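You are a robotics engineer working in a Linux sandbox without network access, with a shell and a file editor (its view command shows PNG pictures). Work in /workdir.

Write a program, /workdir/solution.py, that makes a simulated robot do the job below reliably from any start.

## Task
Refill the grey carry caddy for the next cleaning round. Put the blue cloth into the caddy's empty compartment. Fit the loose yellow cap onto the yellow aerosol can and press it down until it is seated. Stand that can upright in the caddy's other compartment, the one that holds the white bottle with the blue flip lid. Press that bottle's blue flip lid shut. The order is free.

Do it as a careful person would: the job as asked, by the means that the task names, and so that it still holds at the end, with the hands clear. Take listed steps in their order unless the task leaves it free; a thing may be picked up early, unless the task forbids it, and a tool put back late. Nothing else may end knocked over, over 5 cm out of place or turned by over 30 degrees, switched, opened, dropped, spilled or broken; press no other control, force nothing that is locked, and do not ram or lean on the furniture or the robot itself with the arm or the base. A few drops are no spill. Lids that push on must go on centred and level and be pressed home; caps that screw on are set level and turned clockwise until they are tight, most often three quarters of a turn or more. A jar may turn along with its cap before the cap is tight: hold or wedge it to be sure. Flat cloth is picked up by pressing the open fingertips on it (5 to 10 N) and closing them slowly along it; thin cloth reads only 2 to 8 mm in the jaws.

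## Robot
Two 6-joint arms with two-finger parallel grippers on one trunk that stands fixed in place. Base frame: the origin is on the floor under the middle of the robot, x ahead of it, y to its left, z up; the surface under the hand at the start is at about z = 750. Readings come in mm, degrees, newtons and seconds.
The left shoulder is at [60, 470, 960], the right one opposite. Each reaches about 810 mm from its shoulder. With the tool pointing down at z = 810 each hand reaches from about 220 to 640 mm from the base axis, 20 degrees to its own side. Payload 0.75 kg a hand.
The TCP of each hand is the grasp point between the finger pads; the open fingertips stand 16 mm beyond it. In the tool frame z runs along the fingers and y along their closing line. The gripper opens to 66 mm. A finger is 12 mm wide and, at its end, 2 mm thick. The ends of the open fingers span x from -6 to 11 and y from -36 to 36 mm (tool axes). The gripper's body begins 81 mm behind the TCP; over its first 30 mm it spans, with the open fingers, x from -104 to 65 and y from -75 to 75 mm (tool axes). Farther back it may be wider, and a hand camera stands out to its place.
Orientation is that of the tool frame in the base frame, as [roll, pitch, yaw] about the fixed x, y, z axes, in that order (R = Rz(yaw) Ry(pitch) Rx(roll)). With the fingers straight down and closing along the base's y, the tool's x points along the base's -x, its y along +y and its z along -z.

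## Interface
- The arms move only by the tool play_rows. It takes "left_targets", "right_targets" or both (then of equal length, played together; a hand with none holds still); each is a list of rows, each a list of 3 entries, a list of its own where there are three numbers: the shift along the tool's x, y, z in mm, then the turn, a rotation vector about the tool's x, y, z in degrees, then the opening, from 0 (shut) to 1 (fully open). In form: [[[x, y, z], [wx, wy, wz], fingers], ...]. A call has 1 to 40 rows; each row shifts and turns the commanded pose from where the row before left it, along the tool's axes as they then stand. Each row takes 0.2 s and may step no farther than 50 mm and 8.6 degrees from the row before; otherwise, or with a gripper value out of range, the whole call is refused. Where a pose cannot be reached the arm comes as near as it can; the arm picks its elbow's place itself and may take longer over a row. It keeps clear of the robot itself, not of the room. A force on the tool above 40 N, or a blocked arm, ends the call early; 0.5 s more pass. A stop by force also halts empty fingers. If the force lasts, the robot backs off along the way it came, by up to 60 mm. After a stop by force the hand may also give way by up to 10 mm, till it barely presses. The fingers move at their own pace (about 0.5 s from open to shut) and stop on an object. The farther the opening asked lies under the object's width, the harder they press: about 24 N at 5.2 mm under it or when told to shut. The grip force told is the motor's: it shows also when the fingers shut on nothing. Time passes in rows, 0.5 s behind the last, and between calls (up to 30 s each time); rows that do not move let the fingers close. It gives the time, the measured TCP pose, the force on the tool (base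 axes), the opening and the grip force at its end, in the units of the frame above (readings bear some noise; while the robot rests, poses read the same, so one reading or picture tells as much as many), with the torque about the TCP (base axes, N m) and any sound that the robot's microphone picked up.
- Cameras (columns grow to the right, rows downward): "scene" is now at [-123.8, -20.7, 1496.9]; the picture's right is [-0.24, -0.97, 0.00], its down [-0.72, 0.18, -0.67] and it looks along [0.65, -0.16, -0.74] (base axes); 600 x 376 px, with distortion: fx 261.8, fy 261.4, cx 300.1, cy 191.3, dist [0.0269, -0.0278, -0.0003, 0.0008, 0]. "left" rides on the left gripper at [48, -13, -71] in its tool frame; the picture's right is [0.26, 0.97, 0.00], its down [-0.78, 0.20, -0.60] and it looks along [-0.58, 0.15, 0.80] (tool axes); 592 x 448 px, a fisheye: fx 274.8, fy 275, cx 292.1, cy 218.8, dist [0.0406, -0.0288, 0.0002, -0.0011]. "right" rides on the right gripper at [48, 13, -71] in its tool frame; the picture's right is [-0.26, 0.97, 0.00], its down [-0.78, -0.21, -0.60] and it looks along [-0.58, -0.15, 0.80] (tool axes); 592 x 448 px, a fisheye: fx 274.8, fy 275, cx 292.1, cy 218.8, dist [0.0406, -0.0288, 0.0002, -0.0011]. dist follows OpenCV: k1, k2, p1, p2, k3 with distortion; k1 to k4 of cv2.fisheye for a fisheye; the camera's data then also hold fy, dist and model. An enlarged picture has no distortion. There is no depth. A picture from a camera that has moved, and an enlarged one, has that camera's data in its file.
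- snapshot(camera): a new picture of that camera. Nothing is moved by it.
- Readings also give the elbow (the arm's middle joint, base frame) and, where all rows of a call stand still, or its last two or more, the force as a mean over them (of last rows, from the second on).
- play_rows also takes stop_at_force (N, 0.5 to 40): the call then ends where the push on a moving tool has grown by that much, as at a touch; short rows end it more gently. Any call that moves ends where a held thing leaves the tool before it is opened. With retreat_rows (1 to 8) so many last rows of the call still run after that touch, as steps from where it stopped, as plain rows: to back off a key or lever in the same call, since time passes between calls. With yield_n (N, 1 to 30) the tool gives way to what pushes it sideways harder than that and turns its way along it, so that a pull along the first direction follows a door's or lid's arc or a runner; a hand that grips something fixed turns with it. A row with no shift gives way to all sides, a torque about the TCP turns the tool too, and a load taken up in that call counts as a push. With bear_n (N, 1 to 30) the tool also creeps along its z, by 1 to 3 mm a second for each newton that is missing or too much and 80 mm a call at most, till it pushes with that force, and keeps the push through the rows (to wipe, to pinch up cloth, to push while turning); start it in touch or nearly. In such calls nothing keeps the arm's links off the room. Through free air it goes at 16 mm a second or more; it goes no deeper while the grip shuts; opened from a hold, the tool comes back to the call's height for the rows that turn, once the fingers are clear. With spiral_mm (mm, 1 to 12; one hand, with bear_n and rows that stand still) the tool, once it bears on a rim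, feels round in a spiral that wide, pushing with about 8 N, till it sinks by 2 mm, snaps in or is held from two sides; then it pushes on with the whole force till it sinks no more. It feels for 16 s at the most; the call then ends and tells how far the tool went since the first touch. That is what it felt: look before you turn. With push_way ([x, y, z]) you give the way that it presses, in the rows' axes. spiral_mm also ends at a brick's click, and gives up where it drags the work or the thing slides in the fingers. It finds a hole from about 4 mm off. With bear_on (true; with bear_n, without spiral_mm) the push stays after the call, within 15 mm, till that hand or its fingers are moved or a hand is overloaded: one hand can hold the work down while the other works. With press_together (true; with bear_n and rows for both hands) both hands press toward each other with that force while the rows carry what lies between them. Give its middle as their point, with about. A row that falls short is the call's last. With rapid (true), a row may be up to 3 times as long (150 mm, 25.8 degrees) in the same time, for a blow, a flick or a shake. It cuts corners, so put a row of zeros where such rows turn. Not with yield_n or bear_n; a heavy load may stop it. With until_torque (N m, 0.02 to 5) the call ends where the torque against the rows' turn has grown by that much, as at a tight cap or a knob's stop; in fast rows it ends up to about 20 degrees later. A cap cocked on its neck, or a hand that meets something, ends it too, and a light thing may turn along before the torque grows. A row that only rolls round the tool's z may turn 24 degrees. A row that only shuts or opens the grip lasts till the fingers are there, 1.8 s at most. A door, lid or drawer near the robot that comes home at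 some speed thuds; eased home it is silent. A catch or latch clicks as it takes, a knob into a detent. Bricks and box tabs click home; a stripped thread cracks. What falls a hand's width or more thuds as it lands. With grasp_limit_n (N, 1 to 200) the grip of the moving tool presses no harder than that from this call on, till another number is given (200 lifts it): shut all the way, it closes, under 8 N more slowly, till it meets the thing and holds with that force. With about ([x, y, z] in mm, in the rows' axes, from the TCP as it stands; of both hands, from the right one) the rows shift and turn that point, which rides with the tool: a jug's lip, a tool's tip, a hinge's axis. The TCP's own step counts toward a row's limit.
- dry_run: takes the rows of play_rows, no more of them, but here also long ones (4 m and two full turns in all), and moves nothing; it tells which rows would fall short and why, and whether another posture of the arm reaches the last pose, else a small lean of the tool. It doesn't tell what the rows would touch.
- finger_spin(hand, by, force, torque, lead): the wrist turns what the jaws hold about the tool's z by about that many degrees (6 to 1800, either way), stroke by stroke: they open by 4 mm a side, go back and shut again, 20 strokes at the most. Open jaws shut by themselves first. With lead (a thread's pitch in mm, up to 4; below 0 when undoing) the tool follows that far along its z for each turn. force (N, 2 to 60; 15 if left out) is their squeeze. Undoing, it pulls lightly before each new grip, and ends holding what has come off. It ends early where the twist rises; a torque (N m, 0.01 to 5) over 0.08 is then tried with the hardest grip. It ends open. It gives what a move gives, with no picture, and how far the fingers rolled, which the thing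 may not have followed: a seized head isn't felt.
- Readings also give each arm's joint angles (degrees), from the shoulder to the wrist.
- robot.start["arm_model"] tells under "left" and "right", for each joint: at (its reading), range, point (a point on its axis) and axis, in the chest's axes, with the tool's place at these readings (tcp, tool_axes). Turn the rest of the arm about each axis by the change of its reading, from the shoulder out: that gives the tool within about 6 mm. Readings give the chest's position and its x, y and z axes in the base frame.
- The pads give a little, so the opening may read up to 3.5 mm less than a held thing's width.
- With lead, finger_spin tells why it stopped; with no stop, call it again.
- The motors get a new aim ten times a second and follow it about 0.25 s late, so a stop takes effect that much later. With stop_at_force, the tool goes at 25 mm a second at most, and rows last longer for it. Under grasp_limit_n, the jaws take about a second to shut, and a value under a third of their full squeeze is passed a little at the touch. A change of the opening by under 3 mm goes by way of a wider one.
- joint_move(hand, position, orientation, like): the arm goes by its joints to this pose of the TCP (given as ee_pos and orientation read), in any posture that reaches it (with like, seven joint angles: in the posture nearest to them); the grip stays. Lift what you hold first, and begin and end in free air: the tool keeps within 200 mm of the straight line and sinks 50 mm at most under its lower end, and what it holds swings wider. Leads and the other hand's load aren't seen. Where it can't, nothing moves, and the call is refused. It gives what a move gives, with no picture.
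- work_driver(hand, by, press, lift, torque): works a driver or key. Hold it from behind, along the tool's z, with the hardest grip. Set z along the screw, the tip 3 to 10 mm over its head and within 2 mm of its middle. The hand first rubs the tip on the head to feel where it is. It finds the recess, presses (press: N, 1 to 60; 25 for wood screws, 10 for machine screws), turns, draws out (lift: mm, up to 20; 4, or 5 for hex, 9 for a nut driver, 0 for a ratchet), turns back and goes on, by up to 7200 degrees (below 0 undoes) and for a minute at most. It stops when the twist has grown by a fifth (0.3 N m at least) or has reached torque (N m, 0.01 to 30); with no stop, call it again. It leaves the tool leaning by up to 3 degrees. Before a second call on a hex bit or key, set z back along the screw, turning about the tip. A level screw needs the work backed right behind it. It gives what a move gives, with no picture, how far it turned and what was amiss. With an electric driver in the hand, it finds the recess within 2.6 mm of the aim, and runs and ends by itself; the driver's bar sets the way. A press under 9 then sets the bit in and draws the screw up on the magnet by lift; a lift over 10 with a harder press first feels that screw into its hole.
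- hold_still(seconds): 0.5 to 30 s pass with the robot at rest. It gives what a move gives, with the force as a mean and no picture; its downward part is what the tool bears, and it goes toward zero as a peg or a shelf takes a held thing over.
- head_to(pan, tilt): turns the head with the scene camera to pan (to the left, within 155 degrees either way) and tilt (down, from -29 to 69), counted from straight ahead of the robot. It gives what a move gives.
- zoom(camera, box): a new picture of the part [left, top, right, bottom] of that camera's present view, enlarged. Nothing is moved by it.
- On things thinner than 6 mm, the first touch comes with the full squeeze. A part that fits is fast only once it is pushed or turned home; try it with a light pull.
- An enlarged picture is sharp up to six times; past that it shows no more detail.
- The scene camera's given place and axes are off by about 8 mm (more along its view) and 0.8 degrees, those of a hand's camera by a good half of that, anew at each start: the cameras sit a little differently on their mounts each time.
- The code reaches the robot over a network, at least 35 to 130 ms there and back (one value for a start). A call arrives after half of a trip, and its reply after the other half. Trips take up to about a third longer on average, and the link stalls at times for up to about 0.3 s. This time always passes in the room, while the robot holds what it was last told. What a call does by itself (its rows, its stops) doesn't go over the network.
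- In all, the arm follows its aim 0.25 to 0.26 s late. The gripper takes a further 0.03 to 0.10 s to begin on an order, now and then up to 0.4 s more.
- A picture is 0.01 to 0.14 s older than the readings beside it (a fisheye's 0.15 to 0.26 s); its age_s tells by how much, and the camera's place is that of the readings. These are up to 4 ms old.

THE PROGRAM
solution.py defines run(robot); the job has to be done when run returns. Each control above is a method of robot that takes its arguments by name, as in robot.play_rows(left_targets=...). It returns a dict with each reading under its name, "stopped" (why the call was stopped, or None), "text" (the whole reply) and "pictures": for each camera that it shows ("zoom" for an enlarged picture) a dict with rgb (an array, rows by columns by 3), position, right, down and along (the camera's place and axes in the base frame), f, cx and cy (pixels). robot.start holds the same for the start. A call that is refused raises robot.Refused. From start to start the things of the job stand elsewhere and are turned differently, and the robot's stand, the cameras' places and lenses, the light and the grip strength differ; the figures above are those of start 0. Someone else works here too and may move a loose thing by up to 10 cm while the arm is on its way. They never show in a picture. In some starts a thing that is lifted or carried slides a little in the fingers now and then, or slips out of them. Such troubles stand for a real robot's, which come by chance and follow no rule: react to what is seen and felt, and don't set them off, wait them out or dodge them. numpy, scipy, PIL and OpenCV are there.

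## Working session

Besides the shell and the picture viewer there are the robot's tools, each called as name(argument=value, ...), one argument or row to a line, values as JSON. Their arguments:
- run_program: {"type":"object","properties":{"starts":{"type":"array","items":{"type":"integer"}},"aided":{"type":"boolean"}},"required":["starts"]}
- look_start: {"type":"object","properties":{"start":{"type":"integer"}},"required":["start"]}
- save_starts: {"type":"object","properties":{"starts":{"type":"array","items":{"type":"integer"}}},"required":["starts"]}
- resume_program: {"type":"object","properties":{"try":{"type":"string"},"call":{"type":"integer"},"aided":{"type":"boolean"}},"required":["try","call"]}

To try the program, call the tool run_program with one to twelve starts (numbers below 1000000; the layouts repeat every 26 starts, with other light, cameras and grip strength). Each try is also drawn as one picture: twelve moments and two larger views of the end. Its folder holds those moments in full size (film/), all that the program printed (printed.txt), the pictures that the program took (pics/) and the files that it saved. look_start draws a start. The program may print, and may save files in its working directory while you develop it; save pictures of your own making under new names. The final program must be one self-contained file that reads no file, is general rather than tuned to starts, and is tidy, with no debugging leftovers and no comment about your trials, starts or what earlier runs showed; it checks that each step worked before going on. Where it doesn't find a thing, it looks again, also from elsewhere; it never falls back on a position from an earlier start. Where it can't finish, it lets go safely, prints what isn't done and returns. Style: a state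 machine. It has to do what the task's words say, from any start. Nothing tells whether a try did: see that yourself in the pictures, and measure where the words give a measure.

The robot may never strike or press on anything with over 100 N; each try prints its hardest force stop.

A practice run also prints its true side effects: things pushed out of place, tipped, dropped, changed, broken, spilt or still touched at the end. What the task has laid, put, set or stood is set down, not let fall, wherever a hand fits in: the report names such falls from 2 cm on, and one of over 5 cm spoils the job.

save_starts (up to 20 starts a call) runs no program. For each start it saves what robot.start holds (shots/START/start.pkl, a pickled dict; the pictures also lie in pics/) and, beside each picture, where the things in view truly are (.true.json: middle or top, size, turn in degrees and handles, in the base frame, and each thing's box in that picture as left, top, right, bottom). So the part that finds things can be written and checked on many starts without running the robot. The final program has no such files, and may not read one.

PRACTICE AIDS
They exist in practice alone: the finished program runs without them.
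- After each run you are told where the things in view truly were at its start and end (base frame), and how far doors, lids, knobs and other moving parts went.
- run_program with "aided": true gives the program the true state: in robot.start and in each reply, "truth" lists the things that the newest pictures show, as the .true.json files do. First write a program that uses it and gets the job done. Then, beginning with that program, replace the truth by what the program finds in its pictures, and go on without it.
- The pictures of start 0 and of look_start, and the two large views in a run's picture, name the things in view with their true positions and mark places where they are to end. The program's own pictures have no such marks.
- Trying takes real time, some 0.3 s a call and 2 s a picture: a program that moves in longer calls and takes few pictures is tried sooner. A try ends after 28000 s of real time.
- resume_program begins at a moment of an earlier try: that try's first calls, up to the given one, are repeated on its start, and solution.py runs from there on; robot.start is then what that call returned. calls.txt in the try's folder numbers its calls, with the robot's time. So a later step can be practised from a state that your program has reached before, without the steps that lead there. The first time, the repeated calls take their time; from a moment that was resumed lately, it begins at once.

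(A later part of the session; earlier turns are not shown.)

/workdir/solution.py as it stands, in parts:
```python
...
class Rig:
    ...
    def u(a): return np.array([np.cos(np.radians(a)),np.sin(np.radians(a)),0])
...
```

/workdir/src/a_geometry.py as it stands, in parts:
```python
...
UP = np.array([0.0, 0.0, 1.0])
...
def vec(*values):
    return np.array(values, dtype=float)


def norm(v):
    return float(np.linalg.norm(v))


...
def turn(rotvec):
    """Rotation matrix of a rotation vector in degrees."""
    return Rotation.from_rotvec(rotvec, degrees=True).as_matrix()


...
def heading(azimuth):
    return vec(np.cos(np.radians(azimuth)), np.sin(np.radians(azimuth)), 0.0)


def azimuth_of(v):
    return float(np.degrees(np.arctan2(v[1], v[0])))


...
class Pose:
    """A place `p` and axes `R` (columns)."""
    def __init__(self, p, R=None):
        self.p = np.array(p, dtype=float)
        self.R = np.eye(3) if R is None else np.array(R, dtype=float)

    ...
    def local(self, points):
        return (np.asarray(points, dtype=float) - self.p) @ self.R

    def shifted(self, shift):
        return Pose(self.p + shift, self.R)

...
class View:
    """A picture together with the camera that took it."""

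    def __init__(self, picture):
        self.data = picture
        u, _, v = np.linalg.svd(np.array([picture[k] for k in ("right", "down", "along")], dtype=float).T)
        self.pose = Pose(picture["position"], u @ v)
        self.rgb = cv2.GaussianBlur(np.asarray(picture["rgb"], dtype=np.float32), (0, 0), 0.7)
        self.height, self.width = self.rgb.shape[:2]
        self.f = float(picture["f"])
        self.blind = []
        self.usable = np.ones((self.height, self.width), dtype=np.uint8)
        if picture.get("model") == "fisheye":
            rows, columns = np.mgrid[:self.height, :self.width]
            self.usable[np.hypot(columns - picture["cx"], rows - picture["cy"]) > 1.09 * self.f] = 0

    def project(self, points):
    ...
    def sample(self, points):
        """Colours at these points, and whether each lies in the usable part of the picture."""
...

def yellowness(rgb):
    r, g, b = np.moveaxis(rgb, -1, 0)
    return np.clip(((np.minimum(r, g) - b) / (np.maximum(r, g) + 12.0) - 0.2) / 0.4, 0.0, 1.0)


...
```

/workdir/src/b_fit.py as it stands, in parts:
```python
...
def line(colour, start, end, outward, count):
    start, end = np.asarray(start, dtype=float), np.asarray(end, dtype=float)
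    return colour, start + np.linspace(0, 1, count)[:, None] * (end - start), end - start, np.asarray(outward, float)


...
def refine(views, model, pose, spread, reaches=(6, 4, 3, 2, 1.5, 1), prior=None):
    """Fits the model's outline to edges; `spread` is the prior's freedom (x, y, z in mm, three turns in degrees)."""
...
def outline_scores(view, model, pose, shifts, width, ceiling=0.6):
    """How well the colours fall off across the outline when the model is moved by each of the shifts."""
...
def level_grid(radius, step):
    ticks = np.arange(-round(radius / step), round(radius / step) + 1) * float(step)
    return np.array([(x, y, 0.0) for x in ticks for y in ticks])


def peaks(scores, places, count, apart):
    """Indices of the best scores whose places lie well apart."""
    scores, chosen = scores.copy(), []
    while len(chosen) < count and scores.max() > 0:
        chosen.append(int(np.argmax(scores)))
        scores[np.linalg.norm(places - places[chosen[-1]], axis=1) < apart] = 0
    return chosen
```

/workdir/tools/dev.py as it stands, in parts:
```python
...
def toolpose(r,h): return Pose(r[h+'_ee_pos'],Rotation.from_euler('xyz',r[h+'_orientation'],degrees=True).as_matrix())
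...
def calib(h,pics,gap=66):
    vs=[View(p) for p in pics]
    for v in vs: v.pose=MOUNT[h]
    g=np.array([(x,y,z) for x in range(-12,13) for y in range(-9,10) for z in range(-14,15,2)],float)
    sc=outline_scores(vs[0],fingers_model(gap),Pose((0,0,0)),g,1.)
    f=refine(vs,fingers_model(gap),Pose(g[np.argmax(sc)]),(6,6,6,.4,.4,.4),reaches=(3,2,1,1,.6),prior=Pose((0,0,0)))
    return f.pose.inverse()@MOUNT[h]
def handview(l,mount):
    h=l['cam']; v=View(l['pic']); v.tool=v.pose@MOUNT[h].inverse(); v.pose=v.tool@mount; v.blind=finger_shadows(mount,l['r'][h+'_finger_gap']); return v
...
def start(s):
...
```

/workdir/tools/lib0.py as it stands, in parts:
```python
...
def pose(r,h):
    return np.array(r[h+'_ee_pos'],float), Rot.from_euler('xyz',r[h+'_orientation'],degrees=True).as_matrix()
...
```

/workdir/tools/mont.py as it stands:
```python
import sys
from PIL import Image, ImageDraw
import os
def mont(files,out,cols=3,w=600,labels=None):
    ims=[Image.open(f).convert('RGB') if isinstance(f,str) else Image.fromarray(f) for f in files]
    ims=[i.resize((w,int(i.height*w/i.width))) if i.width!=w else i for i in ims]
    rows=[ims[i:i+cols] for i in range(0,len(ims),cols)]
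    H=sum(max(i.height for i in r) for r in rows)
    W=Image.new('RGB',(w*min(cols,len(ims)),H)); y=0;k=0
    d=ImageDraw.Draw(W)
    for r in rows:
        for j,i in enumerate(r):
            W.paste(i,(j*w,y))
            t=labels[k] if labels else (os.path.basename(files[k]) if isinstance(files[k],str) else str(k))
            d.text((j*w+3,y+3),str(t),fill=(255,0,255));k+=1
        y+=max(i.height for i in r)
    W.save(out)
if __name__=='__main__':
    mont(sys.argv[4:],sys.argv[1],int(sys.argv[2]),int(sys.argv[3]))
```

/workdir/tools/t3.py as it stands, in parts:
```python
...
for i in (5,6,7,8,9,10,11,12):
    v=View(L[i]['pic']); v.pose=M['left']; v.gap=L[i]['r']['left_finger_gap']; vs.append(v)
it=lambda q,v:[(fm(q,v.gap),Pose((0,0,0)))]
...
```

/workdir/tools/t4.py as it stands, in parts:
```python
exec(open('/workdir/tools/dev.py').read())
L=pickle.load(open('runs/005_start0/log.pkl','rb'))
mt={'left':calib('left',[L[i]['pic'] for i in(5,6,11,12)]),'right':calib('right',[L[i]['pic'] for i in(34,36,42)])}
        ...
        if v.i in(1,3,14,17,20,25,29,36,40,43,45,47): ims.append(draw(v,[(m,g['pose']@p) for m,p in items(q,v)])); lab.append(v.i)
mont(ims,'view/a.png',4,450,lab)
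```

```bash
cd /workdir; python3 - <<'E'
s=open('src/a_geometry.py').read()
s=s.replace('''    def __init__(self, picture):
        self.data = picture''','''    def __init__(self, picture, cast=1.0):
        self.data = picture''')
s=s.replace('''dtype=np.float32), (0, 0), 0.7)''','''dtype=np.float32) / np.float32(cast), (0, 0), 0.7)''')
a=s.index('def yellowness')
s=s[:a]+'''def colour_cast(picture):
    """The colour that grey things have in this picture."""
    pixels = cv2.blur(np.asarray(picture["rgb"], dtype=np.float32), (3, 3)).reshape(-1, 3)
    top = pixels.max(axis=1)
    grey = pixels[(top > 70) & (top < 245) & (top - pixels.min(axis=1) < 0.38 * top)]
    return np.median(grey / grey.mean(axis=1, keepdims=True), axis=0) if len(grey) > 500 else np.ones(3)


def ramp(value, low, high):
    return np.clip((value - low) / (high - low), 0.0, 1.0)


def yellowness(rgb):
    r, g, b = np.moveaxis(rgb, -1, 0)
    return ramp((np.minimum(r, g) - b) / (np.maximum(r, g) + 12.0), 0.15, 0.6)


def blueness(rgb):
    """The deep blue of the bottle's collar and lid."""
    r, g, b = np.moveaxis(rgb, -1, 0)
    return ramp((b - r) / (b + 8.0), 0.2, 0.5) * ramp((b - g) / (b + 8.0), 0.26, 0.36)


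def is_cloth(rgb):
    r, g, b = np.moveaxis(rgb, -1, 0)
    return (b > 25) & (r < 0.64 * b) & (g > 0.645 * b) & (g < 0.85 * b)


def brightness(rgb):
    return np.log(rgb.mean(axis=-1) + 8.0)
'''
open('src/a_geometry.py','w').write(s)
E
cat > src/d_find.py <<'E'


# ---------------------------------------------------------------- finding the things

STANDING = (25, 25, 4, 0.7, 0.7, 0.01)


def candidates(view, model, middle, radius, count, step=4.0, width=3.0, tile=60.0):
    """The likeliest poses of the model within `radius` of `middle`, at that height and turned like it."""
    places, scores = [], []
    tile = min(tile, radius)
    for centre in level_grid(radius - tile, 2 * tile if radius > tile else 1.0):
        shifts = level_grid(tile, step)
        places.append(middle.p + centre + shifts)
        scores.append(outline_scores(view, model, middle.shifted(centre), shifts, width))
    places, scores = np.concatenate(places), np.concatenate(scores)
    return [(Pose(places[i], middle.R), float(scores[i])) for i in peaks(scores, places, count, 25.0)]


def level_map(view, middle, yaw, half_x, half_y, step):
    """The picture laid out on the level plane through `middle`: points, colours, and which are in view."""
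    x, y = np.meshgrid(np.arange(-half_x, half_x + 1, step), np.arange(-half_y, half_y + 1, step), indexing="ij")
    points = middle + x[..., None] * heading(yaw) + y[..., None] * heading(yaw + 90)
    return (points,) + view.sample(points)


def caddy_candidates(view, middle, radius, count):
    """Poses at which straight edges run where the caddy's four rims and its handle would be."""
    step, found = 3.0, []
    nx, ny = int(round((CADDY_HALF_WIDTH - 3) / step)), int(round((CADDY_HALF_LENGTH - 3) / step))
    for yaw in np.arange(-45.0, 45.1, 2.5):
        layers = []
        for height in (RIM_HEIGHT, HANDLE_HEIGHT):
            points, rgb, seen = level_map(view, middle + UP * height, yaw, radius + 135, radius + 186, step)
            layers.append((brightness(rgb), seen))

        def lines(layer, axis, length, band):
            image, seen = layers[layer]
            smooth = cv2.blur(image, (7, 1) if axis == 0 else (1, 7))
            sides = np.stack([np.roll(smooth, band, axis), np.roll(smooth, -band, axis)])
            edge = np.clip((smooth - sides.min(axis=0)) / 0.12, 0, 1) * seen * np.roll(seen, band, axis)
            edge *= np.clip((smooth - sides.mean(axis=0)) / 0.06, 0, 1)
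            size = int(length / step) | 1
            return cv2.blur(edge.astype(np.float32), (size, 1) if axis == 0 else (1, size), borderType=cv2.BORDER_CONSTANT)

        long_side, short_side, handle = lines(0, 0, 290, 2), lines(0, 1, 190, 2), lines(1, 0, 180, 3)
        parts = [np.roll(long_side, s * nx, 0) for s in (-1, 1)] + [np.roll(short_side, s * ny, 1) for s in (-1, 1)]
        parts = [cv2.dilate(part, np.ones((3, 3), np.uint8)) + 0.3 * part for part in parts + [handle]]
        score = np.prod(np.array(parts) + 0.15, axis=0)[nx:-nx, ny:-ny]
        best = np.unravel_index(np.argmax(score), score.shape)
        place = points[nx:-nx, ny:-ny][best] - UP * HANDLE_HEIGHT
        found.append((float(score[best]), Pose(place, turn(UP * yaw))))
    return [pose for _, pose in sorted(found, key=lambda item: -item[0])[:count]]


def cloth_patch(view, middle, half_x, half_y):
    """The points of the largest patch of cloth on the level plane through `middle`."""
    points, rgb, seen = level_map(view, middle, 0.0, half_x, half_y, 3.0)
    mask = cv2.morphologyEx((is_cloth(rgb) & seen).astype(np.uint8), cv2.MORPH_OPEN, np.ones((3, 3), np.uint8))
    count, labels, stats, _ = cv2.connectedComponentsWithStats(mask)
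    if count < 2:
        return points[:0, 0]
    return points[labels == 1 + np.argmax(stats[1:, cv2.CC_STAT_AREA])]
E
cat > tools/t6.py <<'E'
exec(open('/workdir/tools/dev.py').read())
for s in range(0,40):
    d,T=start(s); p=d['pictures']['scene']; v=View(p,colour_cast(p)); o='%2d'%s; t0=time.time()
    c=caddy_candidates(v,vec(420,-60,750),260,3); fs=[refine([v],caddy_model,k,(25,25,10,.7,.7,5),reaches=(8,6,4,3)) for k in c]
    f=max(fs,key=lambda f:f.support); o+=' caddy %s %.1f %s'%((f.pose.p-T['caddy']).round(),f.pose.yaw,np.round([x.support for x in fs],2)); t1=time.time()
    for nm,m in(('cap',cap_model),('can',can_model)):
        c=sum([candidates(v,m,Pose((400,y,750)),300,3) for y in(-300,300)],[]); c.sort(key=lambda a:-a[1])
        o+=' | %s '%nm+' '.join(('*' if norm(k.p-T[nm])<35 else '')+'%.2f'%sc for k,sc in c[:3])
    c=candidates(v,collar_model,Pose(f.pose.p+UP*COLLAR_TOP),180,3,3,3)
    o+=' | collar '+' '.join(('*' if norm(k.p-T['collar'])<30 else '')+'%.2f'%sc for k,sc in c[:3])
    P=cloth_patch(v,vec(400,-100,753),300,700); o+=' | cloth %s %d'%((P.mean(0)-T['cloth'])[:2].round(),len(P)*9/665)
    print(o,'%.1f %.1f'%(t1-t0,time.time()-t1))
E
python3 tools/t6.py
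```

```text
 0 caddy [-0. 13. -8.] 0.6 [0.72 0.69 0.69] | cap *0.90 *0.40 0.34 | can 0.39 *0.28 0.26 | collar 0.85 *0.83 0.11 | cloth [11. 15.] 90 0.8 1.2
 1 caddy [  5. -11.   5.] 0.0 [0.76 0.77 0.71] | cap *0.95 *0.40 *0.26 | can 0.41 *0.33 0.26 | collar *0.80 0.52 0.23 | cloth [ 21. -23.] 94 0.8 1.1
 2 caddy [  8.   5. -12.] 0.2 [0.65 0.63 0.59] | cap *0.92 *0.37 *0.27 | can 0.41 *0.30 0.26 | collar 0.82 *0.72 0.14 | cloth [ 1. 14.] 94 0.8 1.0
 3 caddy [-15. -13. -11.] -0.3 [0.68 0.69 0.68] | cap *0.91 *0.38 0.29 | can 0.40 0.27 0.26 | collar *0.48 *0.15 0.15 | cloth [-24. -13.] 96 0.6 1.0
 4 caddy [ 4.  1. -6.] -0.2 [0.7  0.7  0.69] | cap *0.64 0.44 *0.40 | can *0.42 0.31 0.30 | collar *0.82 0.70 0.13 | cloth [0. 2.] 97 0.7 1.1
 5 caddy [ 4. 11.  6.] -0.3 [0.74 0.73 0.73] | cap *0.97 0.40 0.35 | can *0.44 0.43 0.25 | collar *0.82 0.78 0.15 | cloth [16.  9.] 91 0.7 1.1
 6 caddy [ -1. -12.  -4.] 0.2 [0.7  0.7  0.71] | cap *0.90 *0.39 0.36 | can 0.40 *0.38 0.26 | collar *0.87 0.77 0.15 | cloth [  2. -18.] 100 0.8 1.1
 7 caddy [ 14.   3. -14.] -0.3 [0.73 0.69 0.73] | cap *0.87 0.36 0.36 | can 0.37 *0.37 0.27 | collar *0.79 0.67 0.15 | cloth [16. 11.] 86 0.7 0.9
 8 caddy [15. 16. 14.] -0.3 [0.59 0.53 0.23] | cap 0.78 0.63 0.49 | can *0.52 0.32 0.31 | collar *0.87 0.77 0.19 | cloth [15. -1.] 105 0.6 1.1
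 9 caddy [11. 12.  5.] -0.5 [0.64 0.76 0.77] | cap *0.99 0.65 0.45 | can *0.50 0.42 0.37 | collar *0.59 0.23 0.20 | cloth [8. 7.] 99 0.9 1.3
10 caddy [17. 10.  3.] 0.3 [0.72 0.69 0.79] | cap *0.96 0.39 *0.29 | can 0.41 *0.40 0.27 | collar *0.68 0.24 0.20 | cloth [24.  2.] 100 0.8 1.0
11 caddy [ 2. 12.  1.] 0.6 [0.64 0.69 0.65] | cap *0.97 0.42 0.40 | can 0.43 *0.42 0.25 | collar *0.78 0.49 0.23 | cloth [ 9. 10.] 100 0.6 1.3
12 caddy [ 4.  3. -1.] 0.3 [0.69 0.66 0.71] | cap *0.76 0.45 0.39 | can *0.50 0.30 0.24 | collar *0.91 0.82 0.12 | cloth [17.  0.] 89 0.9 1.0
13 caddy [2. 4. 2.] -0.4 [0.65 0.64 0.64] | cap *0.97 0.50 0.37 | can 0.42 *0.39 0.24 | collar *0.77 0.62 0.15 | cloth [14.  1.] 91 0.8 1.4
14 caddy [-7.  7.  3.] 0.1 [0.76 0.65 0.73] | cap 0.58 *0.55 0.41 | can *0.51 0.39 0.34 | collar *0.72 0.57 0.19 | cloth [7. 1.] 93 0.6 1.2
15 caddy [16.  5. -3.] -0.6 [0.7  0.67 0.64] | cap *0.96 0.40 0.38 | can 0.42 0.26 *0.24 | collar *0.93 0.75 0.11 | cloth [9. 9.] 96 0.9 1.0
16 caddy [ 8. 11. -1.] 0.9 [0.63 0.61 0.63] | cap *0.92 0.37 0.36 | can 0.37 *0.32 0.25 | collar 0.86 *0.83 *0.12 | cloth [25.  9.] 90 0.9 1.1
17 caddy [-9.  5.  1.] -0.5 [0.68 0.69 0.65] | cap *0.94 0.39 *0.35 | can 0.40 *0.36 0.25 | collar *0.74 0.70 *0.12 | cloth [1. 1.] 91 0.8 1.2
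18 caddy [ -4. -13.  -4.] -0.4 [0.63 0.6  0.64] | cap *0.72 0.34 *0.33 | can *0.41 0.31 0.20 | collar *0.70 0.36 0.27 | cloth [  4. -16.] 91 0.8 1.2
19 caddy [6. 1. 9.] -0.3 [0.65 0.64 0.71] | cap *0.96 0.40 *0.29 | can 0.40 *0.37 0.26 | collar *0.86 0.85 0.18 | cloth [13. -5.] 102 0.6 1.2
20 caddy [-2.  3.  3.] -0.4 [0.65 0.68 0.65] | cap *0.95 *0.40 0.37 | can 0.41 *0.28 0.26 | collar *0.79 0.76 0.13 | cloth [-1. -1.] 101 0.7 0.9
21 caddy [233. -37.  -4.] -1.0 [0.26 0.23 0.23] | cap *0.99 0.53 0.39 | can *0.54 0.43 0.30 | collar *1.00 0.86 0.17 | cloth [17. -8.] 100 0.9 1.0
22 caddy [ 0. -1. -0.] -0.6 [0.6  0.62 0.62] | cap *0.94 0.44 0.36 | can *0.42 0.40 0.26 | collar *0.70 0.67 *0.18 | cloth [7. 1.] 90 0.6 1.3
23 caddy [10.  2. -3.] 0.2 [0.74 0.66 0.67] | cap *0.94 0.48 0.39 | can 0.41 *0.40 0.29 | collar *0.81 0.77 0.12 | cloth [12.  1.] 98 0.6 1.1
24 caddy [ 8.  1. -2.] 0.3 [0.63 0.65 0.64] | cap *0.91 0.37 0.31 | can 0.40 *0.34 0.27 | collar *0.77 0.30 0.28 | cloth [ 9. -1.] 99 0.8 1.0
25 caddy [  8. -17.  -0.] 0.1 [0.61 0.63 0.63] | cap *0.91 *0.34 *0.28 | can 0.40 *0.30 0.23 | collar *0.84 0.70 0.15 | cloth [ 21. -27.] 93 0.8 1.1
26 caddy [23.  5. -3.] 0.1 [0.66 0.65 0.61] | cap *0.94 0.36 0.34 | can 0.41 *0.35 0.26 | collar 0.84 *0.74 0.11 | cloth [34.  7.] 90 0.8 1.1
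27 caddy [-0.  4.  6.] 0.8 [0.6  0.62 0.59] | cap *0.97 *0.39 *0.26 | can 0.43 *0.33 0.24 | collar *0.81 0.72 0.16 | cloth [19. -8.] 92 0.7 1.1
28 caddy [-7.  6.  9.] 1.0 [0.81 0.79 0.72] | cap *0.95 *0.41 *0.30 | can 0.43 *0.39 0.25 | collar *1.00 0.90 0.14 | cloth [  5. -11.] 104 0.9 0.9
29 caddy [15. -5.  6.] -0.3 [0.52 0.35 0.62] | cap *0.99 0.37 *0.32 | can 0.41 0.25 0.25 | collar 0.98 0.66 0.23 | cloth [ 10. -33.] 109 0.7 0.9
30 caddy [-8.  1. -1.] -1.0 [0.68 0.63 0.65] | cap *0.69 0.47 *0.41 | can *0.44 0.32 0.30 | collar *0.91 0.82 0.13 | cloth [-15.   1.] 97 0.6 1.2
31 caddy [-0.  6. -3.] 0.2 [0.68 0.68 0.69] | cap *0.94 *0.36 *0.30 | can 0.39 *0.37 0.25 | collar *0.91 0.79 0.12 | cloth [12.  6.] 89 0.9 1.0
32 caddy [ 4. 12.  4.] -0.2 [0.67 0.73 0.74] | cap *0.96 0.41 0.37 | can 0.42 *0.41 0.25 | collar *0.97 0.60 0.21 | cloth [5. 8.] 99 0.8 1.4
33 caddy [-2.  3.  4.] -0.2 [0.61 0.68 0.66] | cap *0.93 0.35 0.35 | can 0.39 *0.33 0.24 | collar 0.82 *0.78 0.16 | cloth [12. -2.] 93 0.7 1.3
34 caddy [2. 7. 1.] -0.5 [0.66 0.75 0.73] | cap *0.78 0.59 0.46 | can *0.40 0.34 0.33 | collar *0.78 0.71 *0.13 | cloth [1. 6.] 98 0.9 1.1
35 caddy [17. 10.  3.] 0.7 [0.68 0.7  0.76] | cap *0.95 0.65 0.45 | can *0.46 0.42 0.35 | collar *0.75 0.49 0.26 | cloth [25.  0.] 101 0.9 1.3
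36 caddy [  3.   4. -13.] 0.4 [0.72 0.7  0.69] | cap *0.87 *0.36 *0.29 | can 0.39 *0.39 0.27 | collar *0.68 0.44 0.22 | cloth [-1.  8.] 95 0.7 1.4
37 caddy [  8. -16.  -0.] 0.1 [0.63 0.65 0.64] | cap *0.92 0.43 *0.41 | can *0.42 0.42 0.26 | collar *0.99 0.52 0.21 | cloth [ 12. -22.] 102 0.8 1.1
38 caddy [-0. -9. -6.] 0.3 [0.71 0.75 0.72] | cap *0.73 0.41 0.40 | can *0.51 0.29 0.26 | collar *0.94 0.53 0.20 | cloth [ 12. -15.] 91 0.9 1.0
39 caddy [ 12. -13. -18.] 0.1 [0.73 0.7  0.72] | cap *0.82 0.45 *0.34 | can 0.40 *0.36 0.26 | collar *0.82 0.66 0.13 | cloth [16. -7.] 88 0.7 1.4
```

```bash
cd /workdir; cat > tools/t7.py <<'E'
exec(open('/workdir/tools/dev.py').read())
L=pickle.load(open('runs/004_start0/log.pkl','rb'))
BOX=[((-27,-75,-113),(22,75,-81)),((42,-26,-88),(66,0,-60)),((-104,-22,-158),(-52,22,-104)),((-30,-28,-235),(36,28,-113))]
ims=[]
for i in (1,3,7,9,13):
    v=View(L[i]['pic']); t=toolpose(L[i]['r'],'left'); im=np.ascontiguousarray(np.clip(L[i]['pic']['rgb']*1.8,0,255).astype(np.uint8))
    tips={1:[(248,293),(325,304)],3:None,7:None,9:[(205,165),(272,156)],13:[(40,160)]}[i]
    g=L[i]['r']['left_finger_gap']; uv=v.project(t.place([TIP+[0,s*g/2,0] for s in(-1,1)]))
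    sh=np.mean(tips,0)-uv.mean(0) if tips else sh
    if i==1: sh0=sh
    for lo,hi in BOX:
        C=np.array([[x,y,z] for x in(lo[0],hi[0]) for y in(lo[1],hi[1]) for z in(lo[2],hi[2])]); u=(v.project(t.place(C))+sh).astype(int)
        for a in range(8):
            for b in(1,2,4):
                if a&b==0: cv2.line(im,tuple(u[a]),tuple(u[a|b]),(0,255,0),1)
    ims.append(im)
L=pickle.load(open('runs/005_start0/log.pkl','rb'))
mt=calib('left',[L[i]['pic'] for i in(5,6,11,12)]); v=handview(L[25],mt)
p=Pose((360,166,750),turn(vec(1.8,-3.6,0))); f=refine([v],can_model,candidates(v,can_model,p,30,1,2,2)[0][0],(20,20,20,3,3,.01))
eye=f.pose.local(v.pose.p); side=heading(azimuth_of(eye)+90); r,z=np.meshgrid(np.arange(-35,35,.125),np.arange(205,135,-.125))
im=np.clip(v.sample(f.pose.place(r[...,None]*side+z[...,None]*UP))[0]*1.4,0,255).astype(np.uint8)
for k in range(140,205,5): cv2.putText(im,'-%d'%k,(280,int((205-k)*8)+4),0,.4,(255,0,255))
for k in range(-30,31,5): cv2.line(im,(int((k+35)*8),0),(int((k+35)*8),560),(255,0,255) if k%10==0 else (0,200,200),1)
print(eye,f.support); ims.append(im)
mont(ims,'view/a.png',3,600)
v=View(L[0]['pic']); col=v.rgb[:,300].mean(1); row=250+np.argmin(np.diff(col[250:330])); print('edge row',row)
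for zz in (800,820,833,850,880):
    xs=np.arange(50,260.); uv=v.project(np.c_[xs,0*xs,0*xs+zz]); print(zz,xs[np.argmin(abs(uv[:,1]-row-.5))])
E
python3 tools/t7.py
```

```text
[-105.09  102.7   209.69] 0.8023255813953488
edge row 254
800 188.0
820 179.0
833 173.0
850 165.0
880 152.0
```

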